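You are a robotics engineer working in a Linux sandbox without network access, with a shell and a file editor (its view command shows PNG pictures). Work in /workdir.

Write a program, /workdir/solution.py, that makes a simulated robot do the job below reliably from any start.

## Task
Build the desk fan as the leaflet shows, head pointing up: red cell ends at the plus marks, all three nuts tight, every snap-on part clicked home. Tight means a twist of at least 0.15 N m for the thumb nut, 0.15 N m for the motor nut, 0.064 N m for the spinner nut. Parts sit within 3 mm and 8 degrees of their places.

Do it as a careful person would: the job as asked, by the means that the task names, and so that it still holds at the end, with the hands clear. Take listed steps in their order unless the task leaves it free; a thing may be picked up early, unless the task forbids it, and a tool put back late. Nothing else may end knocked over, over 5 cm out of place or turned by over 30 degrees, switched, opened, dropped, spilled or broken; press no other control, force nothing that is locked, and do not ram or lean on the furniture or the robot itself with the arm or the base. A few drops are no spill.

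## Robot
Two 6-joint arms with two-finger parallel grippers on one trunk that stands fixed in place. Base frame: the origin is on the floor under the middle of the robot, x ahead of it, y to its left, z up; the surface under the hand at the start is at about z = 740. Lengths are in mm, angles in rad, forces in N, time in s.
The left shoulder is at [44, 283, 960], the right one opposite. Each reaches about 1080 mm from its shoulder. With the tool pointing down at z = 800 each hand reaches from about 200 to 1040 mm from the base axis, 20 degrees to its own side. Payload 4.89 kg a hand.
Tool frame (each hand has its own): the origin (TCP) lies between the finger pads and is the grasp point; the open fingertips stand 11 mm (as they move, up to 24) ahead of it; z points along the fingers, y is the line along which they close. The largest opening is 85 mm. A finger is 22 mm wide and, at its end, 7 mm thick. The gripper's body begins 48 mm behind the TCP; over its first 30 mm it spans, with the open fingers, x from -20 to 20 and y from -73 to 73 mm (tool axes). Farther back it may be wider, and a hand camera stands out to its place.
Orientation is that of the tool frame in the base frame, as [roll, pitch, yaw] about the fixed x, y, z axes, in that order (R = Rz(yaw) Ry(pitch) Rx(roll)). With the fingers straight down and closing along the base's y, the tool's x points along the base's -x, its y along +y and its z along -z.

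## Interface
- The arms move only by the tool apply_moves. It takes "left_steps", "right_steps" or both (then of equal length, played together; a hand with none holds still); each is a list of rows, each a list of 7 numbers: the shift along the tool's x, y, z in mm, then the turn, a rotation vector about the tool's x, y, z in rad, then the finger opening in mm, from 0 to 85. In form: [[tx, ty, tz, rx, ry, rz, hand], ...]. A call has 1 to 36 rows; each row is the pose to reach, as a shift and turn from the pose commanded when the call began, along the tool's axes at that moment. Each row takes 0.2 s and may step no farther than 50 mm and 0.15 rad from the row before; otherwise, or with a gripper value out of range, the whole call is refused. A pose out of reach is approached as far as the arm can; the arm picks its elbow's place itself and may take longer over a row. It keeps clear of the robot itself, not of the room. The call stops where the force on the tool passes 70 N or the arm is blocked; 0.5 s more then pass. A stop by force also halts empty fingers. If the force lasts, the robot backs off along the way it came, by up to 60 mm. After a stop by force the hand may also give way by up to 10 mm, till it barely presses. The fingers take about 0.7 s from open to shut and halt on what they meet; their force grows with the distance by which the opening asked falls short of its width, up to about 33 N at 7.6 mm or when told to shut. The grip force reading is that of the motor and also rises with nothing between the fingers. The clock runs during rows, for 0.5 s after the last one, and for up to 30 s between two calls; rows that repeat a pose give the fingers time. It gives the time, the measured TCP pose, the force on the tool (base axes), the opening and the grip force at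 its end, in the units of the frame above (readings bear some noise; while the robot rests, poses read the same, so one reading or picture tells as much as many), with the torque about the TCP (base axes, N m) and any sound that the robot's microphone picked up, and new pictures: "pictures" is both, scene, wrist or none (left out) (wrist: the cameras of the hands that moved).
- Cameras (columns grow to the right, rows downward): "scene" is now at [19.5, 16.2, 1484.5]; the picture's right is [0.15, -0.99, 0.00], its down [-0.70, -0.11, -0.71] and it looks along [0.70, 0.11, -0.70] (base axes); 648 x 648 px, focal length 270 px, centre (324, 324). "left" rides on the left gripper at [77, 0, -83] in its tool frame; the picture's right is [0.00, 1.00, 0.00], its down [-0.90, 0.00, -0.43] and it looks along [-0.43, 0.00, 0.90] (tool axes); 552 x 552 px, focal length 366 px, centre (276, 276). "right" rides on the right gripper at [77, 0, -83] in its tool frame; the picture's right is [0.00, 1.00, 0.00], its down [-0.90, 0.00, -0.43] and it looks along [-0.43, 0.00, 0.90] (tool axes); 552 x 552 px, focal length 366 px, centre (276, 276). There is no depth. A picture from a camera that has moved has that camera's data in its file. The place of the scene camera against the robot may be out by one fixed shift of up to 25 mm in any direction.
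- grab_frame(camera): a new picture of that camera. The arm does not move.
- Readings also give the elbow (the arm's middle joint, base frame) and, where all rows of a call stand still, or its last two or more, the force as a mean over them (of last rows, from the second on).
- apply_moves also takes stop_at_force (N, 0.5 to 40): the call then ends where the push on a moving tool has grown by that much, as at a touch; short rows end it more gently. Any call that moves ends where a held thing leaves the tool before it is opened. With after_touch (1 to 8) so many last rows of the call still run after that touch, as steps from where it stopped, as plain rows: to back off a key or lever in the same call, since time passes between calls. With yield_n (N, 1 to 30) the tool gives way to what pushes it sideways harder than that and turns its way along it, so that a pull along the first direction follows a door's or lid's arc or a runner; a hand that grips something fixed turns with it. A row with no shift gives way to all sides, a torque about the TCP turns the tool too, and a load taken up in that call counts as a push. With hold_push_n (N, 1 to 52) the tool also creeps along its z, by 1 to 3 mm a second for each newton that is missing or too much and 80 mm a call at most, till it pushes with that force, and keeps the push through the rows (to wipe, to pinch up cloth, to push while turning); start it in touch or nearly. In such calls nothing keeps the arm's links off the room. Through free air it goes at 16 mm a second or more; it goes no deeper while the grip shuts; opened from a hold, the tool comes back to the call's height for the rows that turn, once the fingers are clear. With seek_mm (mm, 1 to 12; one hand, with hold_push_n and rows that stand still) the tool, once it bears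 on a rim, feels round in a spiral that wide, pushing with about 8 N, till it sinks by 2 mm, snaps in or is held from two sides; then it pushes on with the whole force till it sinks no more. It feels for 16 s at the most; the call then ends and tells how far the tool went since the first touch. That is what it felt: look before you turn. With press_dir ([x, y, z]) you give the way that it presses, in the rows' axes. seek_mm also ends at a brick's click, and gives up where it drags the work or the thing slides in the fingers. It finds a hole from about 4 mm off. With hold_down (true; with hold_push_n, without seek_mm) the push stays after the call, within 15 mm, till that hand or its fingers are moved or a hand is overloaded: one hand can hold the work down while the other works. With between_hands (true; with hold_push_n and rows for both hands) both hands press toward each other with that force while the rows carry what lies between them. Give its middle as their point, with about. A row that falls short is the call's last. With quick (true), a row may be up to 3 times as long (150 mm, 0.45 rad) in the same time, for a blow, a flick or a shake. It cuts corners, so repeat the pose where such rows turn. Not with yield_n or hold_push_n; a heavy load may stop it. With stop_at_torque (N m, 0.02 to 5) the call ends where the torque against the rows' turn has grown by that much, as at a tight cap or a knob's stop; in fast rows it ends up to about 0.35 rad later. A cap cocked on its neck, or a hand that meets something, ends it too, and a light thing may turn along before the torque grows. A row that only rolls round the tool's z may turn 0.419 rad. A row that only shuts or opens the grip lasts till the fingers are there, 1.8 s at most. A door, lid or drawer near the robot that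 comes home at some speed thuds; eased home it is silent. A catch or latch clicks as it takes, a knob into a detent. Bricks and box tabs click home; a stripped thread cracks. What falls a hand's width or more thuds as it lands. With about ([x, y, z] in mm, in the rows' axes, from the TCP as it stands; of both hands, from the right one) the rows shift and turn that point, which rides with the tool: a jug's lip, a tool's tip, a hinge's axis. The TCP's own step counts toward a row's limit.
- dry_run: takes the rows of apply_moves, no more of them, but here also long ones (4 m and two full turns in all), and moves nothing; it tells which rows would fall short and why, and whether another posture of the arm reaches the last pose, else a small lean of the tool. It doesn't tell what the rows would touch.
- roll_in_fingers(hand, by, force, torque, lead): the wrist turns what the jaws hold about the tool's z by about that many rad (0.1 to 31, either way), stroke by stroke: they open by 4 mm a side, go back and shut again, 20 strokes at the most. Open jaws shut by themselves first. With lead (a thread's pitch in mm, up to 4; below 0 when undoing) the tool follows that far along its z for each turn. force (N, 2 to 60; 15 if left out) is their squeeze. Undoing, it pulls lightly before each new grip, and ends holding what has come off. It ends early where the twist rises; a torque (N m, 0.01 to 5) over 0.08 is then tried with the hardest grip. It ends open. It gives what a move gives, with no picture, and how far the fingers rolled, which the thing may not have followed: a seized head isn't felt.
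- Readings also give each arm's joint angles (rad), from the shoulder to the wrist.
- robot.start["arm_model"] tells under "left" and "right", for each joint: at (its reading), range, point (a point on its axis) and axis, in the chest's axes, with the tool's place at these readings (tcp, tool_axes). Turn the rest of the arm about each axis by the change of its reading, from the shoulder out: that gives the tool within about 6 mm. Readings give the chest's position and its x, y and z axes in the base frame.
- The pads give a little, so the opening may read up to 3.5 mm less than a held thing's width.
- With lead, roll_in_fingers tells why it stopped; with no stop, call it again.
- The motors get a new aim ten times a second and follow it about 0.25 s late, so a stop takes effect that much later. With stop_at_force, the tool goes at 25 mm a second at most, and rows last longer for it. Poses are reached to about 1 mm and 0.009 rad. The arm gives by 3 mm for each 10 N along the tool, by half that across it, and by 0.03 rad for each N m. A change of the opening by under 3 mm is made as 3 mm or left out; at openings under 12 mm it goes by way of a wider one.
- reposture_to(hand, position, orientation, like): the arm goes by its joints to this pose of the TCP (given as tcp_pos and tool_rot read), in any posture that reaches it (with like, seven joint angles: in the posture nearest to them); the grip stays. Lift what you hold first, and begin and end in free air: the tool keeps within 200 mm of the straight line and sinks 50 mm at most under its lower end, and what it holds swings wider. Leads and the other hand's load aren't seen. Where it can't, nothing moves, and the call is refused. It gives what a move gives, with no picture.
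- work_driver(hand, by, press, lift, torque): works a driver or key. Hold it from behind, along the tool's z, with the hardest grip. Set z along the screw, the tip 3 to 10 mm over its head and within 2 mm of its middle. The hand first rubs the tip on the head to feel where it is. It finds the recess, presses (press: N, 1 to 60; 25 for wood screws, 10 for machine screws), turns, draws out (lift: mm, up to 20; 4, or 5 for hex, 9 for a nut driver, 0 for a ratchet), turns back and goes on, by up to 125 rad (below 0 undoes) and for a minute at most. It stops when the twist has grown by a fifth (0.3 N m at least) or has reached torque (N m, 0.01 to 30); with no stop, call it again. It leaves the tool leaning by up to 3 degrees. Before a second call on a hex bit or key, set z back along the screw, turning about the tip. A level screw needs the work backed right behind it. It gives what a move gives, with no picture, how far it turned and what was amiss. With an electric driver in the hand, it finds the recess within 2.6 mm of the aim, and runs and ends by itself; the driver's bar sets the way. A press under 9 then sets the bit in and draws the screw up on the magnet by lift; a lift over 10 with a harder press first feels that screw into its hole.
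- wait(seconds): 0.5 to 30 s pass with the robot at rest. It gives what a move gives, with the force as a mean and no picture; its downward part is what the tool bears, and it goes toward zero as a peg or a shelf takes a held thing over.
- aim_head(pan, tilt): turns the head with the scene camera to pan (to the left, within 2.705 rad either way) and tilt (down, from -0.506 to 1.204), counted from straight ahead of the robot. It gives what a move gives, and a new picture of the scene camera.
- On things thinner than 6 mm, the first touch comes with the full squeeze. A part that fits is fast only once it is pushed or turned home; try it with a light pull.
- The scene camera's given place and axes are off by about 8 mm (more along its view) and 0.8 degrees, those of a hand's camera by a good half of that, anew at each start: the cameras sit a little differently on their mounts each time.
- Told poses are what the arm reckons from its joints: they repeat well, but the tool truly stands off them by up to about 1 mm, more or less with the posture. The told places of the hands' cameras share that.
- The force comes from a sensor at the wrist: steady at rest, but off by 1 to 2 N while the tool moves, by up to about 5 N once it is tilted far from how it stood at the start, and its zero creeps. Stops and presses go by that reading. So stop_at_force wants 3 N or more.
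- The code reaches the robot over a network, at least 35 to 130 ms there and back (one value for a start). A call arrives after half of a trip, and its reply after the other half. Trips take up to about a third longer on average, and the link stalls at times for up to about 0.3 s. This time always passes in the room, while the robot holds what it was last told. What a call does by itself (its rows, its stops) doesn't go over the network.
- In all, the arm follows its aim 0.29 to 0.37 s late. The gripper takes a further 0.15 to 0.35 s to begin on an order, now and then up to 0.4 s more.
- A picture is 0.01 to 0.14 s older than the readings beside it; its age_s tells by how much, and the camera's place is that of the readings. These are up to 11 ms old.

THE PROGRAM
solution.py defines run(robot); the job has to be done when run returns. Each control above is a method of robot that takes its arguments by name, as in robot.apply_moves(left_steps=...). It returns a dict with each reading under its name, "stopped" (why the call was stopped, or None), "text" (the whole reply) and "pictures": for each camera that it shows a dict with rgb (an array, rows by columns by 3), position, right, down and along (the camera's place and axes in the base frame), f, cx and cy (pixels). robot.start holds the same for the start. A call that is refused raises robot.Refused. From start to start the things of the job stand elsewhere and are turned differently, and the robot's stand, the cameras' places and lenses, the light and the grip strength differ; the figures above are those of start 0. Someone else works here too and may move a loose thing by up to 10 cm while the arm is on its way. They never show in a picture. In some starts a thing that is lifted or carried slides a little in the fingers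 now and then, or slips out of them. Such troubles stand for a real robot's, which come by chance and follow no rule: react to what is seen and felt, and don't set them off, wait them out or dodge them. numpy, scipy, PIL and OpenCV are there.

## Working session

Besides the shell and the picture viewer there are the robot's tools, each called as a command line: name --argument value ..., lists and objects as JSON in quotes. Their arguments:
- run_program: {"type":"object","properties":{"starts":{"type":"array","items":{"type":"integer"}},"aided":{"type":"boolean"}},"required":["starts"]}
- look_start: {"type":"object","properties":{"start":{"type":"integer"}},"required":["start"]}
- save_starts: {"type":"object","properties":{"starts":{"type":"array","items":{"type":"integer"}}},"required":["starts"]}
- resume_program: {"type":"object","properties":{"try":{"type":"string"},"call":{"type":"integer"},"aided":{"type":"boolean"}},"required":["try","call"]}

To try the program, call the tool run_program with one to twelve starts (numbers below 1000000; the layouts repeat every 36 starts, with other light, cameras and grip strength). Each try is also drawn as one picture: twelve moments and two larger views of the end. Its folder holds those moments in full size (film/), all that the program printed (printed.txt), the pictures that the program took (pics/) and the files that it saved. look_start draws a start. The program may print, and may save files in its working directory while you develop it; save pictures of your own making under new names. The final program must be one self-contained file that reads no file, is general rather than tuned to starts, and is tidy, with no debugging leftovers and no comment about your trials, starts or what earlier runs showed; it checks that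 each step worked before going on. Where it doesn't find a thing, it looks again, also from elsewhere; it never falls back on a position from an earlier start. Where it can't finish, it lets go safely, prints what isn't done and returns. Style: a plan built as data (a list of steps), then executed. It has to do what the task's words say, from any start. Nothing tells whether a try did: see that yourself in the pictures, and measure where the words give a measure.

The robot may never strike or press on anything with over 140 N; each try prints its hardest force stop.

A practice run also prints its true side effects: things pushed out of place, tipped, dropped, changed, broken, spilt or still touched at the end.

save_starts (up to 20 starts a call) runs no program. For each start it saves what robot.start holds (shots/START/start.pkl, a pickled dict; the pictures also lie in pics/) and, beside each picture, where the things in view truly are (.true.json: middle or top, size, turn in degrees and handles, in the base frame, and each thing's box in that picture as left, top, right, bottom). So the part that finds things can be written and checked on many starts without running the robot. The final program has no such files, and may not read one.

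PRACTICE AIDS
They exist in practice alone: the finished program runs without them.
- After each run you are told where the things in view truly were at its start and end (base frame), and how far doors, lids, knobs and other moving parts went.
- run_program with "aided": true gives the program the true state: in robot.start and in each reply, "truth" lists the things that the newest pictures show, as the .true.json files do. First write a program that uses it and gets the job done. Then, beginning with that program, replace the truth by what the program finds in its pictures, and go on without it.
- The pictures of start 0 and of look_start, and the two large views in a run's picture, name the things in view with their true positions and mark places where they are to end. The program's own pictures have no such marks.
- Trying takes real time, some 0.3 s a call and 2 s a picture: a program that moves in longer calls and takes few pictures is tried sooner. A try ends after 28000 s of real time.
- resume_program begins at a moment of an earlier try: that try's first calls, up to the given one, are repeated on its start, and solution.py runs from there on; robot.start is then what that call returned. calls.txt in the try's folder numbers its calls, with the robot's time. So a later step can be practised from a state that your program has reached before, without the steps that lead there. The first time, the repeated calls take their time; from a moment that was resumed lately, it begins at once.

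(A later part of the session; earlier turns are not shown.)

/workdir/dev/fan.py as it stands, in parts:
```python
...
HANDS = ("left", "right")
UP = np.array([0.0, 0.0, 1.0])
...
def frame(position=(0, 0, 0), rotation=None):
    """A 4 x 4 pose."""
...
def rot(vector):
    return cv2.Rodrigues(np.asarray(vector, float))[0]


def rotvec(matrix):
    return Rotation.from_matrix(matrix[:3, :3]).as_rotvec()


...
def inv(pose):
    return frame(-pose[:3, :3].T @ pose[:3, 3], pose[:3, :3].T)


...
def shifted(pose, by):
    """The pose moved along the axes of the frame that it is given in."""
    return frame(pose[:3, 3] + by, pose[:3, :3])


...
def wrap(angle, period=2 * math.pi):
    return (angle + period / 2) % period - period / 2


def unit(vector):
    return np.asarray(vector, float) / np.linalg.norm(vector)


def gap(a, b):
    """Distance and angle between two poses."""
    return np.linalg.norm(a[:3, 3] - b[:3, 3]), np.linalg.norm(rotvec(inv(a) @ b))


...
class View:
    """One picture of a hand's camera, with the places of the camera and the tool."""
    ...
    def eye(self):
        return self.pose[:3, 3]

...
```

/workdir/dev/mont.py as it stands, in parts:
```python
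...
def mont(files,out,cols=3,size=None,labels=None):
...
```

View /workdir/start0/pics/000_scene.png

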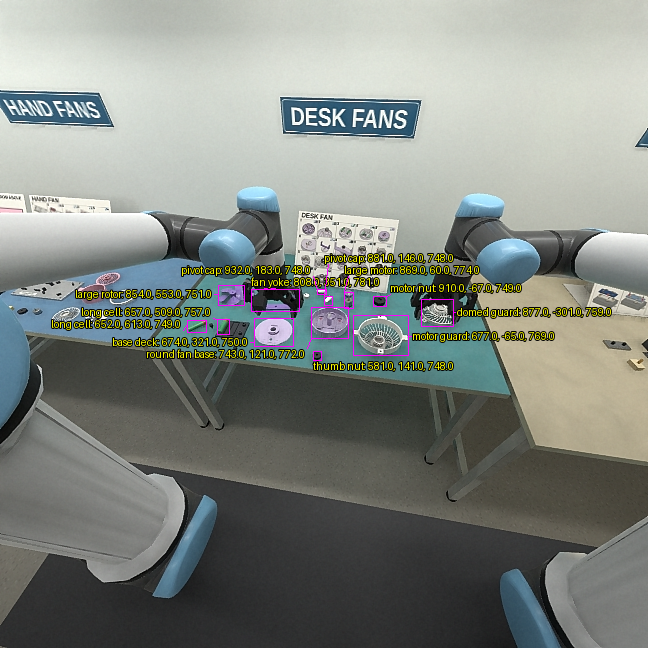

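```bash
cd /workdir && cat dev/mont.py && python3 -c "
import pickle,json
s=pickle.load(open('shots/3/start.pkl','rb'))
for k,v in s.items():
    if k not in('pictures','text'): print(k, v if k!='truth' else '')
print(json.dumps(json.load(open('shots/3/pics/000_scene.true.json')))[:3000])
"; ls runs/005_start3 runs/005_start3/film; head -20 runs/005_start3/calls.txt
```

```text
import sys
from PIL import Image, ImageDraw
def mont(files,out,cols=3,size=None,labels=None):
    ims=[Image.open(f).convert('RGB') if isinstance(f,str) else f for f in files]
    if size: ims=[i.resize((size,int(size*i.height/i.width)),Image.LANCZOS) for i in ims]
    w=max(i.width for i in ims);h=max(i.height for i in ims)
    rows=(len(ims)+cols-1)//cols
    M=Image.new('RGB',(w*cols,h*rows))
    d=ImageDraw.Draw(M)
    for k,i in enumerate(ims):
        M.paste(i,((k%cols)*w,(k//cols)*h))
        t=labels[k] if labels else (files[k][-28:] if isinstance(files[k],str) else '')
        d.text(((k%cols)*w+3,(k//cols)*h+3),t,fill=(255,255,0))
    M.save(out)
if __name__=='__main__':
    mont(sys.argv[4:],sys.argv[1],int(sys.argv[2]),int(sys.argv[3]) or None)
stopped None
t 0.0
left_tcp_pos [414.1, 564.9, 1113.5]
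left_tool_rot [-3.141, 0.0, -3.14]
left_force [0.0, 0.0, 0.0]
left_ft_torque [0.0, 0.0, 0.0]
left_gripper_width 85.3
left_gripper_force 0.1
left_joint angles [-0.747, -0.319, 0.0, 1.911, 1.592, 1.571, -0.745]
left_elbow [-32.8, 323.9, 1364.1]
right_tcp_pos [542.2, -280.7, 1016.1]
right_tool_rot [3.141, 0.0, -3.141]
right_force [0.0, 0.0, 0.0]
right_ft_torque [0.0, 0.0, 0.0]
right_gripper_width 85.3
right_gripper_force 0.2
right_joint angles [0.01, 0.03, 0.0, 1.869, 1.901, 1.571, 0.01]
right_elbow [72.0, -413.0, 1385.1]
chest position [-0.2, 0.0, 960.1]
chest axes [[1.0, -0.0002, 0.0], [0.0002, 1.0, 0.0], [0.0, 0.0, 1.0]]
head pan, tilt [0.093, 0.724]
arm_model {'left': {'at': [-0.7463, -0.31922, 0.0, 1.91044, 1.59104, 1.57132, -0.74491], 'range': [[-2.96706, 2.96706], [-1.65806, 1.95477], [0.0, 0.0], [0.03491, 2.86234], [-1.15192, 4.76475], [-2.96706, 2.96706], [-3.05433, 3.05433]], 'point': [[60.0, 420.0, 0.0], [153.7, 318.7, 0.0], [153.7, 318.7, 0.0], [-33.2, 324.3, 403.5], [254.6, 590.4, 395.6], [340.8, 497.1, 395.6], [414.2, 565.1, 295.6]], 'axis': [[0.0, 0.0, -1.0], [-0.6789, 0.7342, 0.0], [0.0, 0.0, 0.0], [-0.6789, 0.7342, 0.0], [0.6789, -0.7342, 0.0], [0.7342, 0.6789, 0.0], [0.0004, -0.0004, 1.0]], 'slides': [False, False, False, False, False, False, False], 'tcp': [414.1, 565.1, 153.5], 'tool_axes': [[-1.0, -0.0014, 0.0004], [-0.0014, 1.0, 0.0004], [-0.0004, 0.0004, -1.0]]}, 'right': {'at': [0.01082, 0.02967, 0.0, 1.86995, 1.89997, 1.5708, 0.01047], 'range': [[-2.96706, 2.96706], [-1.65806, 1.95477], [0.0, 0.0], [0.03491, 2.86234], [-1.15192, 4.76475], [-2.96706, 2.96706], [-3.05433, 3.05433]], 'point': [[60.0, -420.0, 0.0], [58.5, -282.0, 0.0], [58.5, -282.0, 0.0], [72.6, -412.9, 424.8], [443.5, -408.8, 298.2], [442.1, -281.8, 298.2], [542.2, -280.7, 198.2]], 'axis':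 [[0.0, 0.0, 1.0], [-0.0109, 0.9999, 0.0], [0.0, 0.0, 0.0], [-0.0109, 0.9999, 0.0], [0.0109, -0.9999, 0.0], [-0.9999, -0.0109, -0.0003], [0.0003, 0.0001, -1.0]], 'slides': [False, False, False, False, False, False, False], 'tcp': [542.2, -280.7, 56.1], 'tool_axes': [[-1.0, -0.0004, -0.0003], [-0.0004, 1.0, 0.0001], [0.0003, 0.0001, -1.0]]}}
{"time_s": 0.0, "things": [{"name": "round fan base", "centre": [723.0, 22.0, 772.0], "size": [140.0, 140.0, 65.0], "yaw": -96.0, "tilt": 0, "foot_top_z": [740.0, 805.0], "box": [318, 330, 359, 365]}, {"name": "steel ballast", "centre": [585.0, 93.0, 750.0], "size": [32.0, 32.0, 20.0], "yaw": -92.0, "tilt": 0, "foot_top_z": [740.0, 760.0], "box": [308, 372, 318, 384]}, {"name": "long cell", "centre": [612.0, 552.0, 749.0], "size": [65.0, 18.0, 18.0], "yaw": 144.0, "tilt": 0, "foot_top_z": [740.0, 758.0], "box": [164, 354, 185, 369]}, {"name": "long cell", "centre": [693.0, 486.0, 749.0], "size": [65.0, 18.0, 18.0], "yaw": -98.0, "tilt": 0, "foot_top_z": [740.0, 758.0], "box": [194, 341, 214, 349]}, {"name": "fan yoke", "centre": [777.0, 219.0, 781.0], "size": [188.0, 40.0, 82.0], "yaw": -88.0, "tilt": 0, "foot_top_z": [740.0, 822.0], "box": [255, 314, 311, 340]}, {"name": "motor guard", "centre": [668.0, -173.0, 769.0], "size": [186.0, 182.0, 58.0], "yaw": -90.0, "tilt": 0, "foot_top_z": [740.0, 798.0], "box": [369, 334, 430, 378]}, {"name": "large motor", "centre": [846.0, 103.0, 774.0], "size": [32.0, 24.0, 68.0], "yaw": 22.0, "tilt": 0, "foot_top_z": [740.0, 808.0], "box": [315, 311, 323, 328]}, {"name": "large rotor", "centre": [829.0, 448.0, 751.0], "size": [130.0, 128.0, 22.0], "yaw": -87.0, "tilt": 0, "foot_top_z": [740.0, 762.0], "box": [211, 310, 246, 333]}, {"name": "domed guard", "centre": [853.0, -406.0, 759.0], "size": [149.0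, 182.0, 38.0], "yaw": -101.0, "tilt": 0, "foot_top_z": [740.0, 778.0], "box": [436, 316, 480, 349]}, {"name": "speed board", "centre": [932.0, 25.0, 755.0], "size": [40.0, 24.0, 31.0], "yaw": -66.0, "tilt": 0, "foot_top_z": [740.0, 771.0], "box": [335, 306, 346, 315]}, {"name": "base deck", "centre": [648.0, 216.0, 750.0], "size": [138.0, 138.0, 20.0], "yaw": -86.0, "tilt": 0, "foot_top_z": [740.0, 761.0], "box": [256, 346, 299, 378]}, {"name": "speed knob", "centre": [941.0, 297.0, 747.0], "size": [24.0, 24.0, 14.0], "yaw": -5.0, "tilt": 0, "foot_top_z": [740.0, 754.0], "box": [270, 302, 277, 309]}, {"name": "thumb nut", "centre": [598.0, -38.0, 748.0], "size": [29.0, 29.0, 16.0], "yaw": -137.0, "tilt": 0, "foot_top_z": [740.0, 756.0], "box": [351, 373, 360, 383]}, {"name": "pivot cap", "centre": [876.0, 205.0, 748.0], "size": [16.0, 41.0, 17.0], "yaw": 56.0, "tilt": 0, "foot_top_z": [740.0, 757.0], "box": [288, 312, 298, 322]}, {"name": "pivot cap", "centre": [866.0, -229.0, 748.0], "size": [16.0, 41.0, 17.0], "yaw": -153.0, "tilt": 0, "foot_top_z": [740.0, 757.0], "box": [402, 321, 414, 329]}, {"name": "motor nut", "centre": [834.0, -118.0, 749.0], "size": [48.0, 48.0, 17.0], "yaw": -6.0, "tilt": 0, "foot_top_z": [740.0, 757.0], "box": [371, 323, 385, 335]}]}
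runs/005_start3:
calls.txt
film
film.png
pics
printed.txt
shots.pkl
solution.py

runs/005_start3/film:
00_0s.png
01_27s.png
02_48s.png
03_74s.png
04_97s.png
05_117s.png
06_149s.png
07_177s.png
08_220s.png
09_272s.png
10_321s.png
11_378s.png
1 1.4 s apply_moves
2 3.7 s apply_moves
3 7.6 s apply_moves
4 8.6 s apply_moves
5 9.5 s apply_moves
6 9.7 s grab_frame
7 11.1 s apply_moves
8 14.2 s apply_moves
9 17.2 s apply_moves
10 18.5 s apply_moves
11 19.4 s apply_moves
12 19.5 s grab_frame
13 20.8 s apply_moves
14 23.7 s apply_moves
15 27.4 s apply_moves
16 28.6 s apply_moves
17 29.7 s apply_moves
18 29.8 s grab_frame
19 31.1 s apply_moves
20 34.2 s apply_moves
```

```bash
cd /workdir && python3 -c "
import pickle
for r in ('003','004','005'):
    s=pickle.load(open(f'runs/{r}_start3/shots.pkl','rb'))
    print(r,[(i,p['name']) for i,p in enumerate(s)])
"
```

```text
003 [(0, 'base'), (1, 'base'), (2, 'base'), (3, 'deck'), (4, 'deck'), (5, 'deck'), (6, 'yoke'), (7, 'yoke'), (8, 'yoke'), (9, 'board'), (10, 'board'), (11, 'board'), (12, 'motor'), (13, 'motor'), (14, 'motor'), (15, 'cap'), (16, 'cap'), (17, 'cap'), (18, 'knob'), (19, 'knob'), (20, 'knob'), (21, 'rotor'), (22, 'rotor'), (23, 'rotor'), (24, 'cell'), (25, 'cell'), (26, 'cell'), (27, 'tray'), (28, 'tray'), (29, 'tray'), (30, 'ballast'), (31, 'ballast'), (32, 'ballast'), (33, 'tnut'), (34, 'tnut'), (35, 'tnut'), (36, 'mguard'), (37, 'mguard'), (38, 'mguard'), (39, 'mnut'), (40, 'mnut'), (41, 'mnut'), (42, 'plug'), (43, 'plug'), (44, 'plug'), (45, 'dguard'), (46, 'dguard'), (47, 'dguard'), (48, 'snut'), (49, 'snut'), (50, 'snut')]
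004 [(0, 'hand'), (1, 'hand'), (2, 'hand'), (3, 'fing'), (4, 'own'), (5, 'fing'), (6, 'own'), (7, 'fing'), (8, 'own'), (9, 'fing'), (10, 'own'), (11, 'fing'), (12, 'own'), (13, 'fing'), (14, 'own'), (15, 'fing'), (16, 'own'), (17, 'knob_pre'), (18, 'knob_own'), (19, 'knob'), (20, 'knob'), (21, 'knob'), (22, 'cap_pre'), (23, 'cap_own'), (24, 'cap'), (25, 'cap'), (26, 'cap'), (27, 'deck_pre'), (28, 'deck_own'), (29, 'deck'), (30, 'deck'), (31, 'deck'), (32, 'plug_pre'), (33, 'plug_own'), (34, 'plug'), (35, 'plug'), (36, 'plug'), (37, 'snut_pre'), (38, 'snut_own'), (39, 'snut'), (40, 'snut'), (41, 'snut'), (42, 'mnut_pre'), (43, 'mnut_own'), (44, 'mnut'), (45, 'mnut'), (46, 'mnut'), (47, 'tnut_pre'), (48, 'tnut_own'), (49, 'tnut'), (50, 'tnut'), (51, 'tnut'), (52, 'dguard_pre'), (53, 'dguard_own'), (54, 'dguard'), (55, 'dguard'), (56, 'dguard'), (57, 'motor_pre'), (58, 'motor_own'), (59, 'motor'), (60, 'motor'), (61, 'motor'), (62, 'base_pre'), (63, 'base_own'), (64, 'base'), (65, 'base'), (66, 'base'), (67, 'yoke_pre'), (68, 'yoke_own'), (69, 'yoke'), (70, 'yoke'), (71, 'yoke')]
005 [(0, 'leaf'), (1, 'leaf'), (2, 'leaf'), (3, 'leaf'), (4, 'leaf'), (5, 'cap_pre'), (6, 'cap_own'), (7, 'cap'), (8, 'cap'), (9, 'cap'), (10, 'cap'), (11, 'cap'), (12, 'pin_own'), (13, 'pin'), (14, 'pin'), (15, 'pin'), (16, 'pin'), (17, 'pin'), (18, 'rotor_pre'), (19, 'rotor_own'), (20, 'rotor'), (21, 'rotor'), (22, 'rotor'), (23, 'rotor'), (24, 'rotor'), (25, 'mguard_pre'), (26, 'mguard_own'), (27, 'mguard'), (28, 'mguard'), (29, 'mguard'), (30, 'mguard'), (31, 'mguard'), (32, 'yoke_pre'), (33, 'yoke_own'), (34, 'yoke'), (35, 'yoke'), (36, 'yoke'), (37, 'yoke'), (38, 'yoke'), (39, 'board'), (40, 'board'), (41, 'board'), (42, 'board'), (43, 'fork'), (44, 'fork'), (45, 'fork'), (46, 'fork')]
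```

```bash
cd /workdir && python3 -c "
import pickle,sys
sys.path.insert(0,'dev')
from mont import *
s=pickle.load(open('runs/005_start3/shots.pkl','rb'))
mont([Image.fromarray(s[i]['rgb']) for i in (0,1,2,3)],'view/a.png',2,750)
s3=pickle.load(open('runs/003_start3/shots.pkl','rb'))
mont([Image.fromarray(s3[i]['rgb']) for i in (0,1,3,6,36,45)],'view/b.png',3,552)
"
```

```text
(no output)
```

View /workdir/view/a.png

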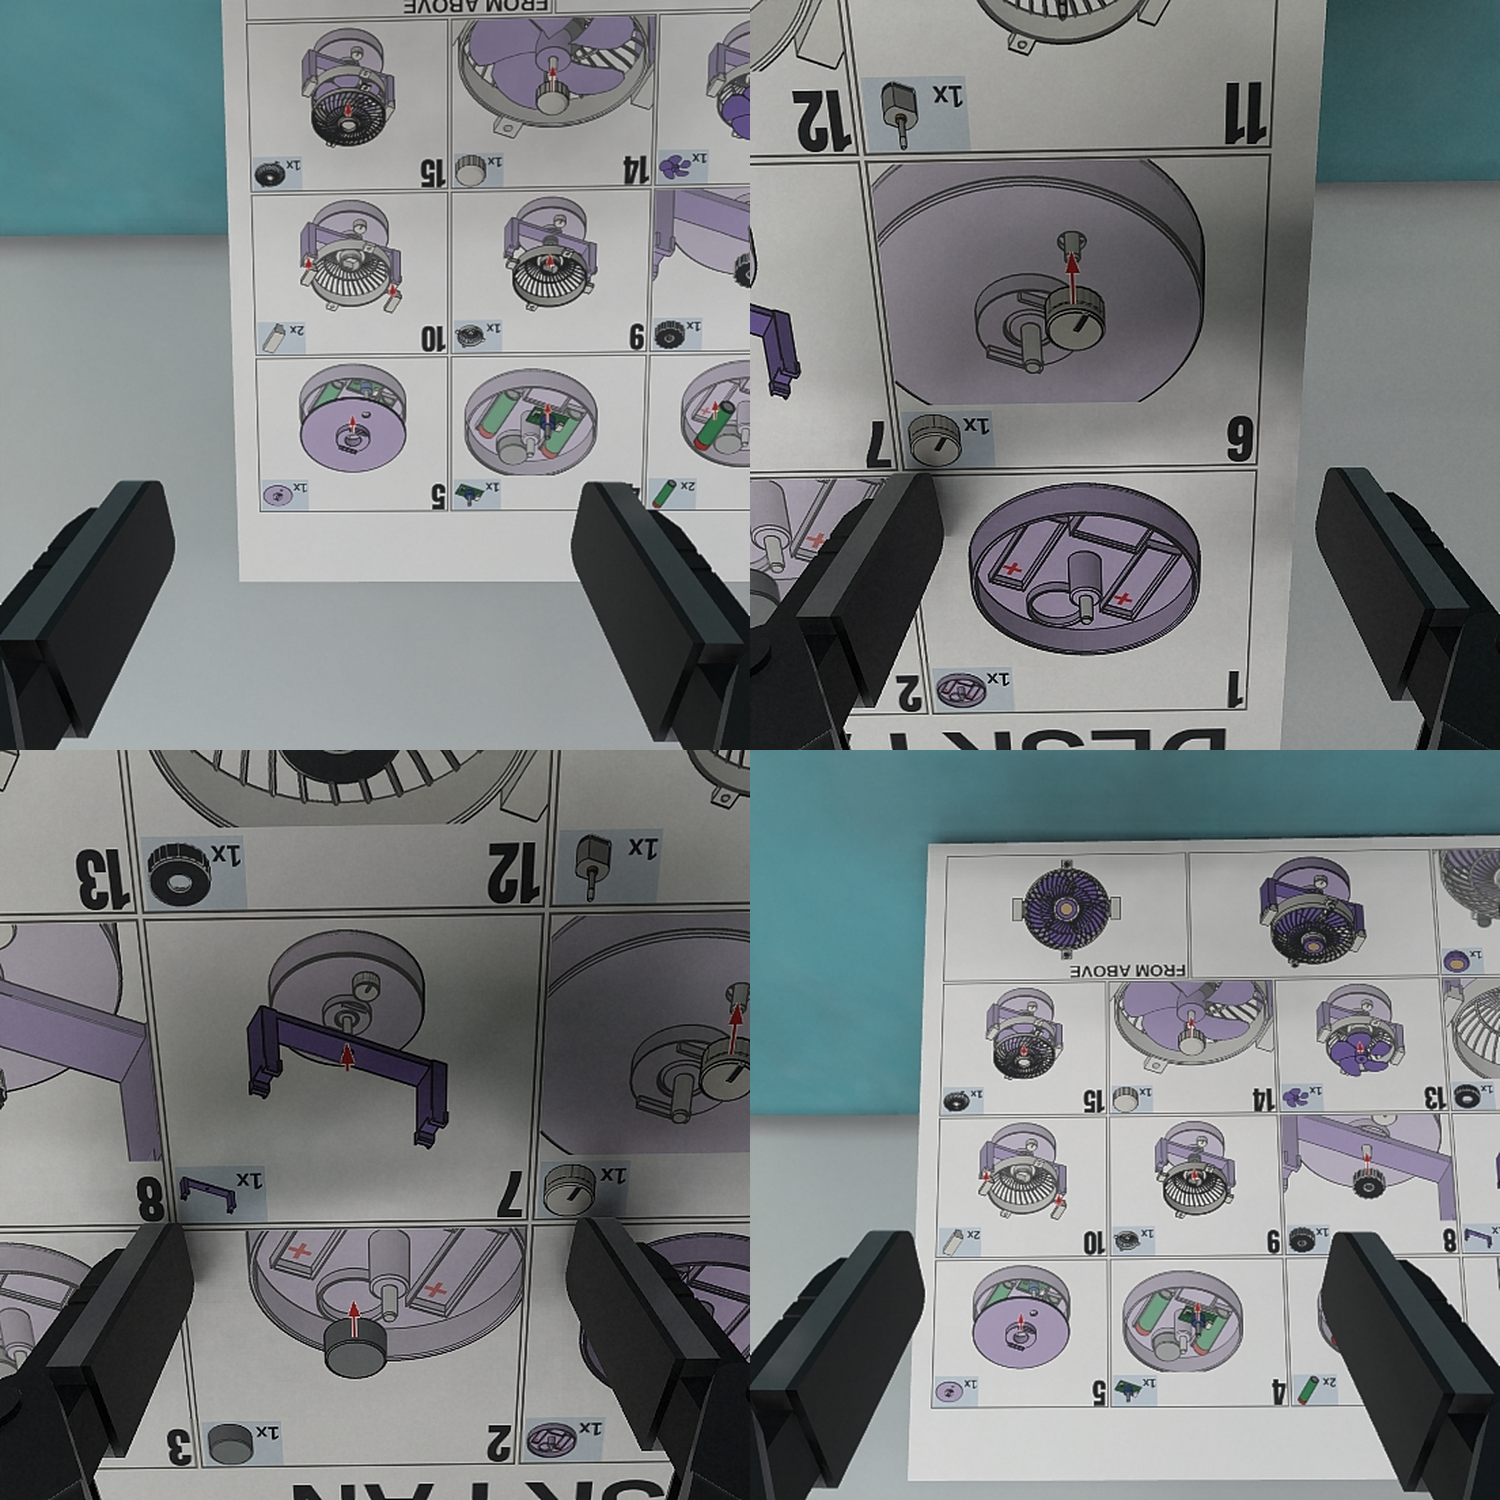

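View /workdir/view/b.png

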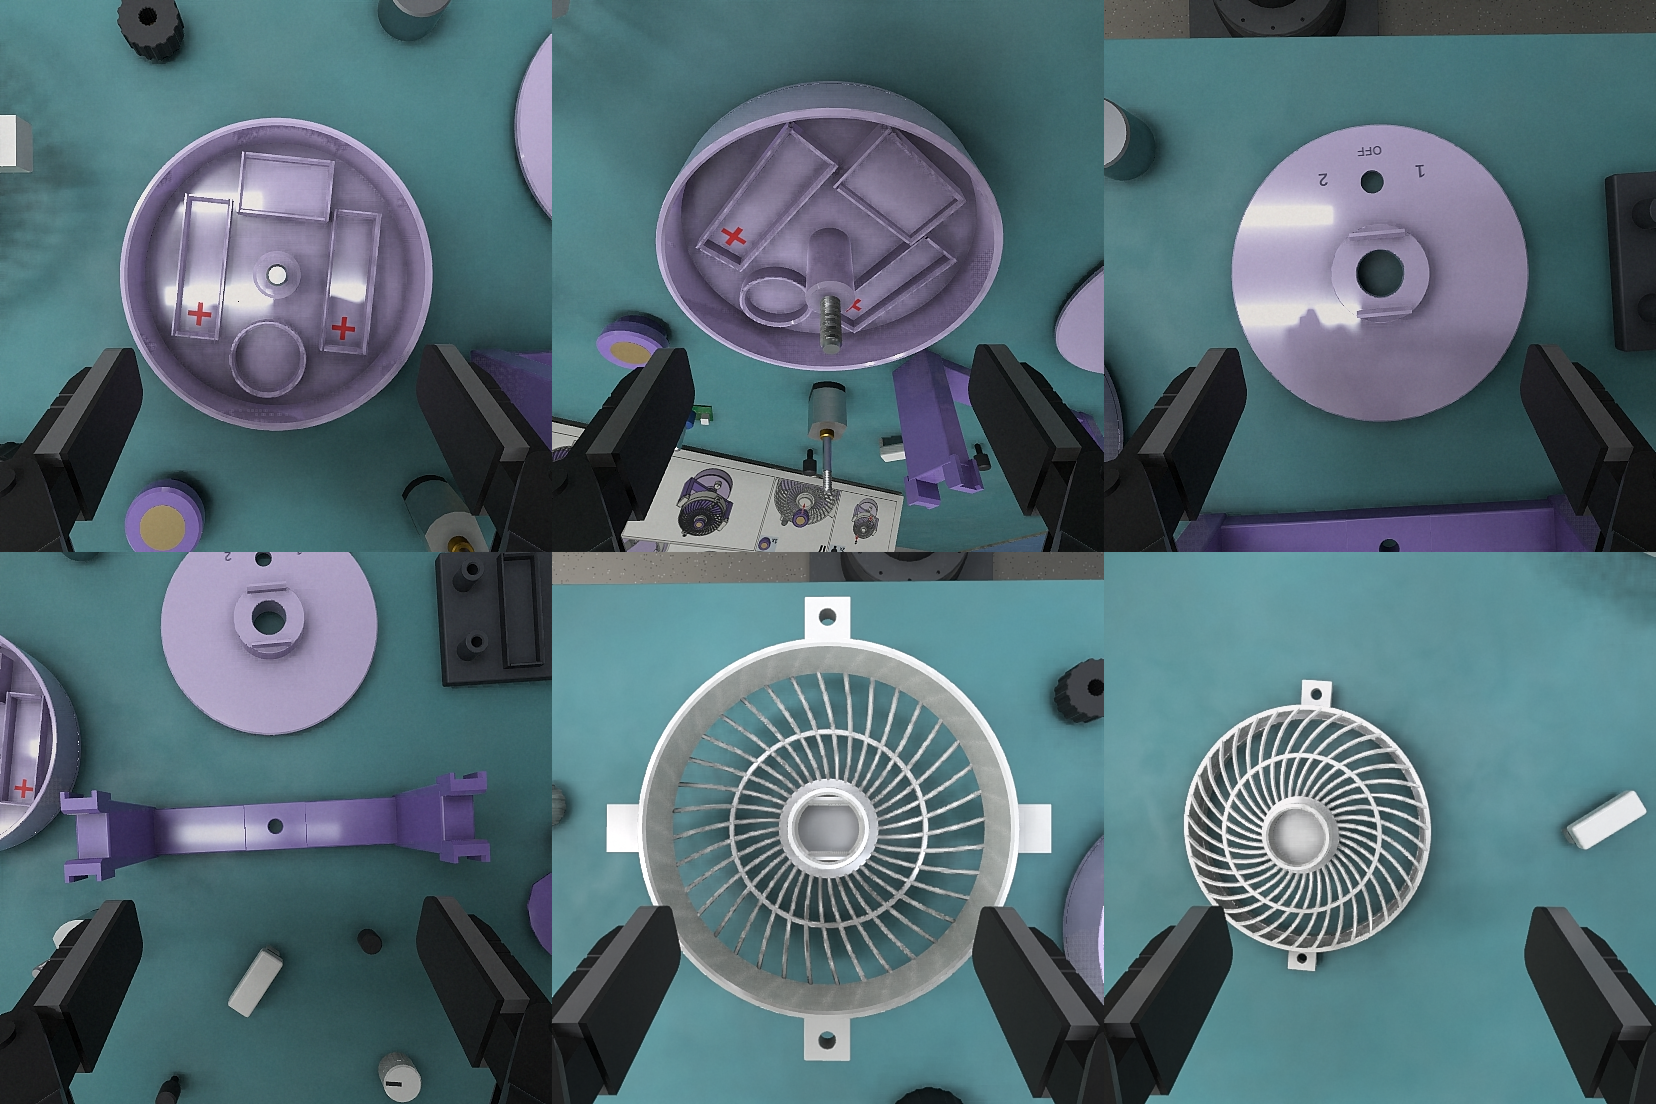

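```bash
cd /workdir && cat > src/d_arm.py <<'EOF'


# --------------------------------------------------------------------------- arms

DOWN = frame(rotation=np.diag([-1.0, 1.0, -1.0]))   # fingers down, camera towards -x
STRETCH, ROLL = 808.0, 2.95                         # how far an arm may stretch and its wrist roll


class Trouble(Exception):
    """Something did not go as it should."""


class Dropped(Trouble):
    """The load left the fingers."""


class Link:
    """The robot with its newest reply."""

    def __init__(self, robot):
        self.robot, self.reply = robot, robot.start

    def call(self, control, **arguments):
        self.reply = getattr(self.robot, control)(**arguments)
        return self.reply


@dataclass
class Posture:
    stretch: float      # from the shoulder to the first wrist joint
    roll: float         # of the last joint
    bones: np.ndarray   # elbow, end of the forearm, first wrist joint, wrist centre


class Arm:
    """One arm with its gripper and camera."""

    def __init__(self, link, name):
        self.link, self.name, self.side = link, name, 1 if name == "left" else -1
        self.shoulder = np.array([60.0, self.side * 420.0, 960.0])
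        self.asked, self.correction = 85.0, np.eye(4)
        self.load, self.grip = None, None   # the thing held, and its pose in the tool frame

    def reading(self, what):
        return np.array(self.link.reply[f"{self.name}_{what}"], float)

    @property
    def pose(self):
        return frame(self.reading("tcp_pos"), Rotation.from_euler("xyz", self.reading("tool_rot")).as_matrix())

    @property
    def opening(self):
        return float(self.reading("gripper_width"))

    def posture(self, pose):
        axis = pose[:3, 2]
        wrist = pose[:3, 3] - 242 * axis
        x, y, _ = wrist - self.shoulder
        heading = math.atan2(y, x) + self.side * math.asin(min(1.0, 134 / math.hypot(x, y)))
        out = np.array([math.cos(heading), math.sin(heading), 0])
        across = np.cross(UP, out)
        ahead = unit(np.cross(axis, across))
        joint = wrist - 100 * ahead
        far, high = (joint - self.shoulder) @ out, joint[2] - self.shoulder[2]
        stretch = math.hypot(far, high)
        rise = math.atan2(high, far) + math.acos(np.clip((425 ** 2 + stretch ** 2 - 392 ** 2) / (850 * stretch), -1, 1))
        elbow = self.shoulder + 425 * (math.cos(rise) * out + math.sin(rise) * UP)
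        roll = math.atan2(np.cross(ahead, pose[:3, 0]) @ axis, -ahead @ pose[:3, 0])
        return Posture(stretch, roll, np.array([elbow, joint + self.side * 127 * across, joint, wrist]))

    def reaches(self, *poses):
        return all(p.stretch < STRETCH and abs(p.roll) < ROLL for p in map(self.posture, poses))

    def within_reach(self, pose):
        """The pose, drawn level towards the shoulder as far as need be."""
        for _ in range(6):
            excess = self.posture(pose).stretch - STRETCH - 3
            if excess <= 0:
                break
            pose = shifted(pose, (excess + 0.5) * unit((self.shoulder - pose[:3, 3]) * [1, 1, 0]))
        return pose

    def path(self, start, goal, step=45.0):
        """Poses along the straight line; the wrist rolls the way round that stays in its range."""
        normal = np.cross(start[:3, 2], goal[:3, 2])
        swing = normal / max(np.linalg.norm(normal), 1e-9) * math.acos(np.clip(start[:3, 2] @ goal[:3, 2], -1, 1))
        twist = rotvec((rot(swing) @ start[:3, :3]).T @ goal[:3, :3])[2]

        def at(t):
            return frame(start[:3, 3] + t * (goal[:3, 3] - start[:3, 3]),
                         rot(t * swing) @ start[:3, :3] @ rot((0, 0, t * twist)))

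        end = np.unwrap([self.posture(at(t)).roll for t in np.linspace(0, 1, 7)])[-1]
        twist += end - wrap(end)
        rows = max(1, math.ceil(max(gap(start, goal)[0] / step, math.hypot(np.linalg.norm(swing), twist) / 0.135)))
        return [self.within_reach(at(k / rows)) for k in range(1, rows + 1)]

    def follow(self, poses, **options):
        """Runs through the poses; tells why it was stopped, if it was."""
        while poses:
            back, rows = inv(self.pose), []
            for pose in poses[:36]:
                step = back @ pose
                if rows and np.linalg.norm(rotvec(step)) > 2.8:
                    break
                rows.append([*map(float, step[:3, 3]), *map(float, rotvec(step)), self.asked])
            poses = poses[len(rows):]
            stopped = self.link.call("apply_moves", **{f"{self.name}_steps": rows}, **options)["stopped"]
            if stopped:
                return stopped
        return None

    def move(self, goal, step=45.0, exact=False):
        """A move through free air."""
        for _ in range(3 if exact else 1):
            distance, angle = gap(self.pose, goal)
            if distance < 0.15 and angle < 0.002:
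                break
            stopped = self.follow(self.path(self.pose, goal, step))
            if stopped:
                raise Trouble(f"the {self.name} arm was stopped: {stopped}")

    def feel(self, goal, force=4.0, step=1.5):
        """A slow move that ends at a touch; tells whether it did."""
        return bool(self.follow(self.path(self.pose, goal, step), stop_at_force=force))

    def stand(self, rows=2, **options):
        return self.link.call("apply_moves", **{f"{self.name}_steps": [[0, 0, 0, 0, 0, 0, self.asked]] * rows},
                              **options)

    def fingers(self, opening):
        self.asked = float(np.clip(opening, 0, 85))
        self.stand()
        return self.opening

    def view(self, picture=None):
        picture = picture or self.link.robot.grab_frame(camera=self.name)["pictures"][self.name]
        held = (self.load.kind.shape, self.grip) if self.load else None
        return View(picture, self.pose, max(self.opening, 0.0), self.correction, held)
EOF
cat src/[a-z]_*.py > dev/fan.py; python3 - <<'EOF'
import sys,pickle; sys.path.insert(0,'/workdir/dev')
from fan import *
class R: pass
for n in range(0,20,3):
    r=R(); r.start=pickle.load(open(f'/workdir/shots/{n}/start.pkl','rb'))
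    L=Link(r)
    for h in HANDS:
        a=Arm(L,h); p=a.posture(a.pose); q=a.reading('joint angles')
        st=math.sqrt(425**2+392**2+2*425*392*math.cos(q[3]))
        print(n,h,round(p.stretch,1),round(st,1),round(p.roll,3),q[6]*a.side,np.round(p.bones[0]),a.reading('elbow'), r.start['chest position'])
EOF
```

```text
0 left 461.8 461.6 0.116 0.115 [  63.  420. 1385.] [  62.   412.9 1384.9] [-0.0, 0.2, 959.9]
0 right 521.4 521.8 -0.199 -0.199 [ 139. -404. 1377.] [ 137.9 -397.  1376.8] [-0.0, 0.2, 959.9]
3 left 472.5 472.3 -0.745 -0.745 [ -38.  329. 1363.] [ -32.8  323.9 1364.1] [-0.2, 0.0, 960.1]
3 right 485.9 486.2 -0.01 -0.01 [  73. -420. 1385.] [  72.  -413.  1385.1] [-0.2, 0.0, 960.1]
6 left 602.5 602.4 -0.036 -0.035 [ 190.  425. 1365.] [ 190.   417.9 1365. ] [-0.0, -0.0, 960.0]
6 right 556.8 556.7 -0.034 -0.033 [ 132. -418. 1379.] [ 131.9 -411.  1379. ] [-0.0, -0.0, 960.0]
9 left 607.1 607.0 -0.024 -0.024 [ 165.  423. 1372.] [ 164.9  416.  1372. ] [-0.1, 0.1, 960.2]
9 right 473.4 473.3 0.028 0.03 [  76. -420. 1385.] [  76.  -413.1 1385. ] [-0.1, 0.1, 960.2]
12 left 572.6 573.2 0.267 0.269 [ 104.  408. 1382.] [ 103.1  401.  1382. ] [0.1, -0.2, 960.0]
12 right 532.7 532.7 0.357 0.358 [  68. -423. 1385.] [  71.2 -416.9 1384.9] [0.1, -0.2, 960.0]
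15 left 555.0 554.6 -0.137 -0.136 [ 169.  435. 1371.] [ 169.   427.9 1370.9] [-0.1, -0.0, 960.1]
15 right 613.3 613.8 -0.097 -0.098 [ 240. -403. 1345.] [ 239.  -396.1 1345.1] [-0.1, -0.0, 960.1]
18 left 563.8 563.8 0.05 0.051 [ 181.  414. 1367.] [ 181.   407.  1367.3] [0.1, -0.2, 959.9]
18 right 502.7 503.1 -0.194 -0.194 [  88. -415. 1384.] [  87.  -407.9 1384. ] [0.1, -0.2, 959.9]
```

```bash
cd /workdir && python3 - <<'EOF'
import json,glob,math
import numpy as np
for n in range(20):
    T={}
    for f in glob.glob(f'shots/{n}/pics/*.true.json'):
        for t in json.load(open(f))['things']:
            T[(t['name'],tuple(t['centre']))]=t
    b=[t for t in T.values() if t['name']=='round fan base'][0]
    x,y=b['centre'][:2]
    d=lambda p:(round(math.hypot(p[0]-60,p[1]-420)),round(math.hypot(p[0]-60,p[1]+420)))
    far=[(t['name'],t['centre'][:2],min(d(t['centre']))) for t in T.values() if min(d(t['centre']))>905 and t['name']!='leaflet']
    print(n,b['centre'][:2],b['yaw'],d((x,y)),d((x+83,y)),len(T),far)
EOF
```

```text
0 [743.0, 121.0] -91.0 (746, 871) (822, 938) 16 [('speed board', [986.0, 386.0], 927), ('motor nut', [910.0, -67.0], 920)]
1 [639.0, 186.0] -85.0 (624, 838) (702, 897) 16 []
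2 [708.0, -30.0] -91.0 (789, 756) (858, 829) 16 [('speed board', [883.0, -34.0], 909), ('pivot cap', [930.0, 84.0], 933)]
3 [723.0, 22.0] -96.0 (773, 797) (846, 867) 16 [('speed board', [932.0, 25.0], 957)]
4 [591.0, 130.0] -93.0 (605, 765) (679, 824) 16 []
5 [747.0, 137.0] -87.0 (743, 884) (820, 950) 16 [('speed board', [968.0, 351.0], 911), ('pivot cap', [934.0, -38.0], 954)]
6 [770.0, 130.0] -96.0 (767, 898) (844, 965) 16 [('large motor', [896.0, 16.0], 928), ('speed board', [1001.0, 429.0], 941), ('speed knob', [993.0, 175.0], 965), ('pivot cap', [980.0, 364.0], 922), ('motor nut', [968.0, -53.0], 979)]
7 [667.0, 121.0] -95.0 (677, 813) (752, 877) 16 []
8 [735.0, 124.0] -83.0 (737, 867) (814, 933) 16 [('domed guard', [948.0, -209.0], 913)]
9 [711.0, 140.0] -91.0 (709, 859) (786, 923) 16 [('speed board', [1037.0, 367.0], 978), ('pivot cap', [938.0, -9.0], 969)]
10 [811.0, 19.0] -91.0 (851, 870) (925, 942) 16 [('domed guard', [1050.0, -329.0], 994), ('pivot cap', [940.0, 107.0], 934), ('pivot cap', [929.0, -4.0], 963), ('motor nut', [940.0, -74.0], 946)]
11 [697.0, 85.0] -90.0 (720, 813) (794, 879) 16 []
12 [777.0, -30.0] -93.0 (847, 816) (918, 890) 16 [('speed knob', [1028.0, 263.0], 981), ('pivot cap', [984.0, 36.0], 1001), ('pivot cap', [924.0, -20.0], 952), ('motor nut', [936.0, -151.0], 916)]
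13 [765.0, 30.0] -103.0 (806, 836) (879, 907) 16 [('pivot cap', [926.0, 132.0], 913), ('pivot cap', [948.0, 6.0], 980)]
14 [733.0, 30.0] -90.0 (778, 810) (851, 880) 16 [('large motor', [915.0, -13.0], 947), ('speed board', [890.0, 50.0], 909)]
15 [799.0, 137.0] -94.0 (791, 925) (869, 993) 16 [('large rotor', [1002.0, 582.0], 956), ('speed knob', [962.0, 321.0], 907), ('pivot cap', [982.0, 269.0], 934)]
16 [641.0, -11.0] -88.0 (723, 711) (792, 780) 16 []
17 [760.0, 125.0] -97.0 (760, 887) (837, 954) 16 [('large motor', [907.0, 79.0], 913), ('large rotor', [1001.0, 572.0], 953), ('speed knob', [1089.0, 332.0], 1033), ('pivot cap', [964.0, 115.0], 954), ('motor nut', [870.0, 4.0], 911)]
18 [790.0, 70.0] -90.0 (810, 879) (885, 949) 16 [('large motor', [1032.0, -133.0], 1013), ('speed knob', [990.0, 253.0], 945), ('pivot cap', [965.0, 78.0], 967), ('motor nut', [936.0, -30.0], 959)]
19 [822.0, -11.0] -89.0 (875, 865) (949, 939) 16 [('domed guard', [974.0, -388.0], 915), ('speed board', [1000.0, 296.0], 948), ('speed knob', [951.0, 42.0], 968), ('pivot cap', [1009.0, 185.0], 978), ('motor nut', [970.0, -196.0], 937)]
```

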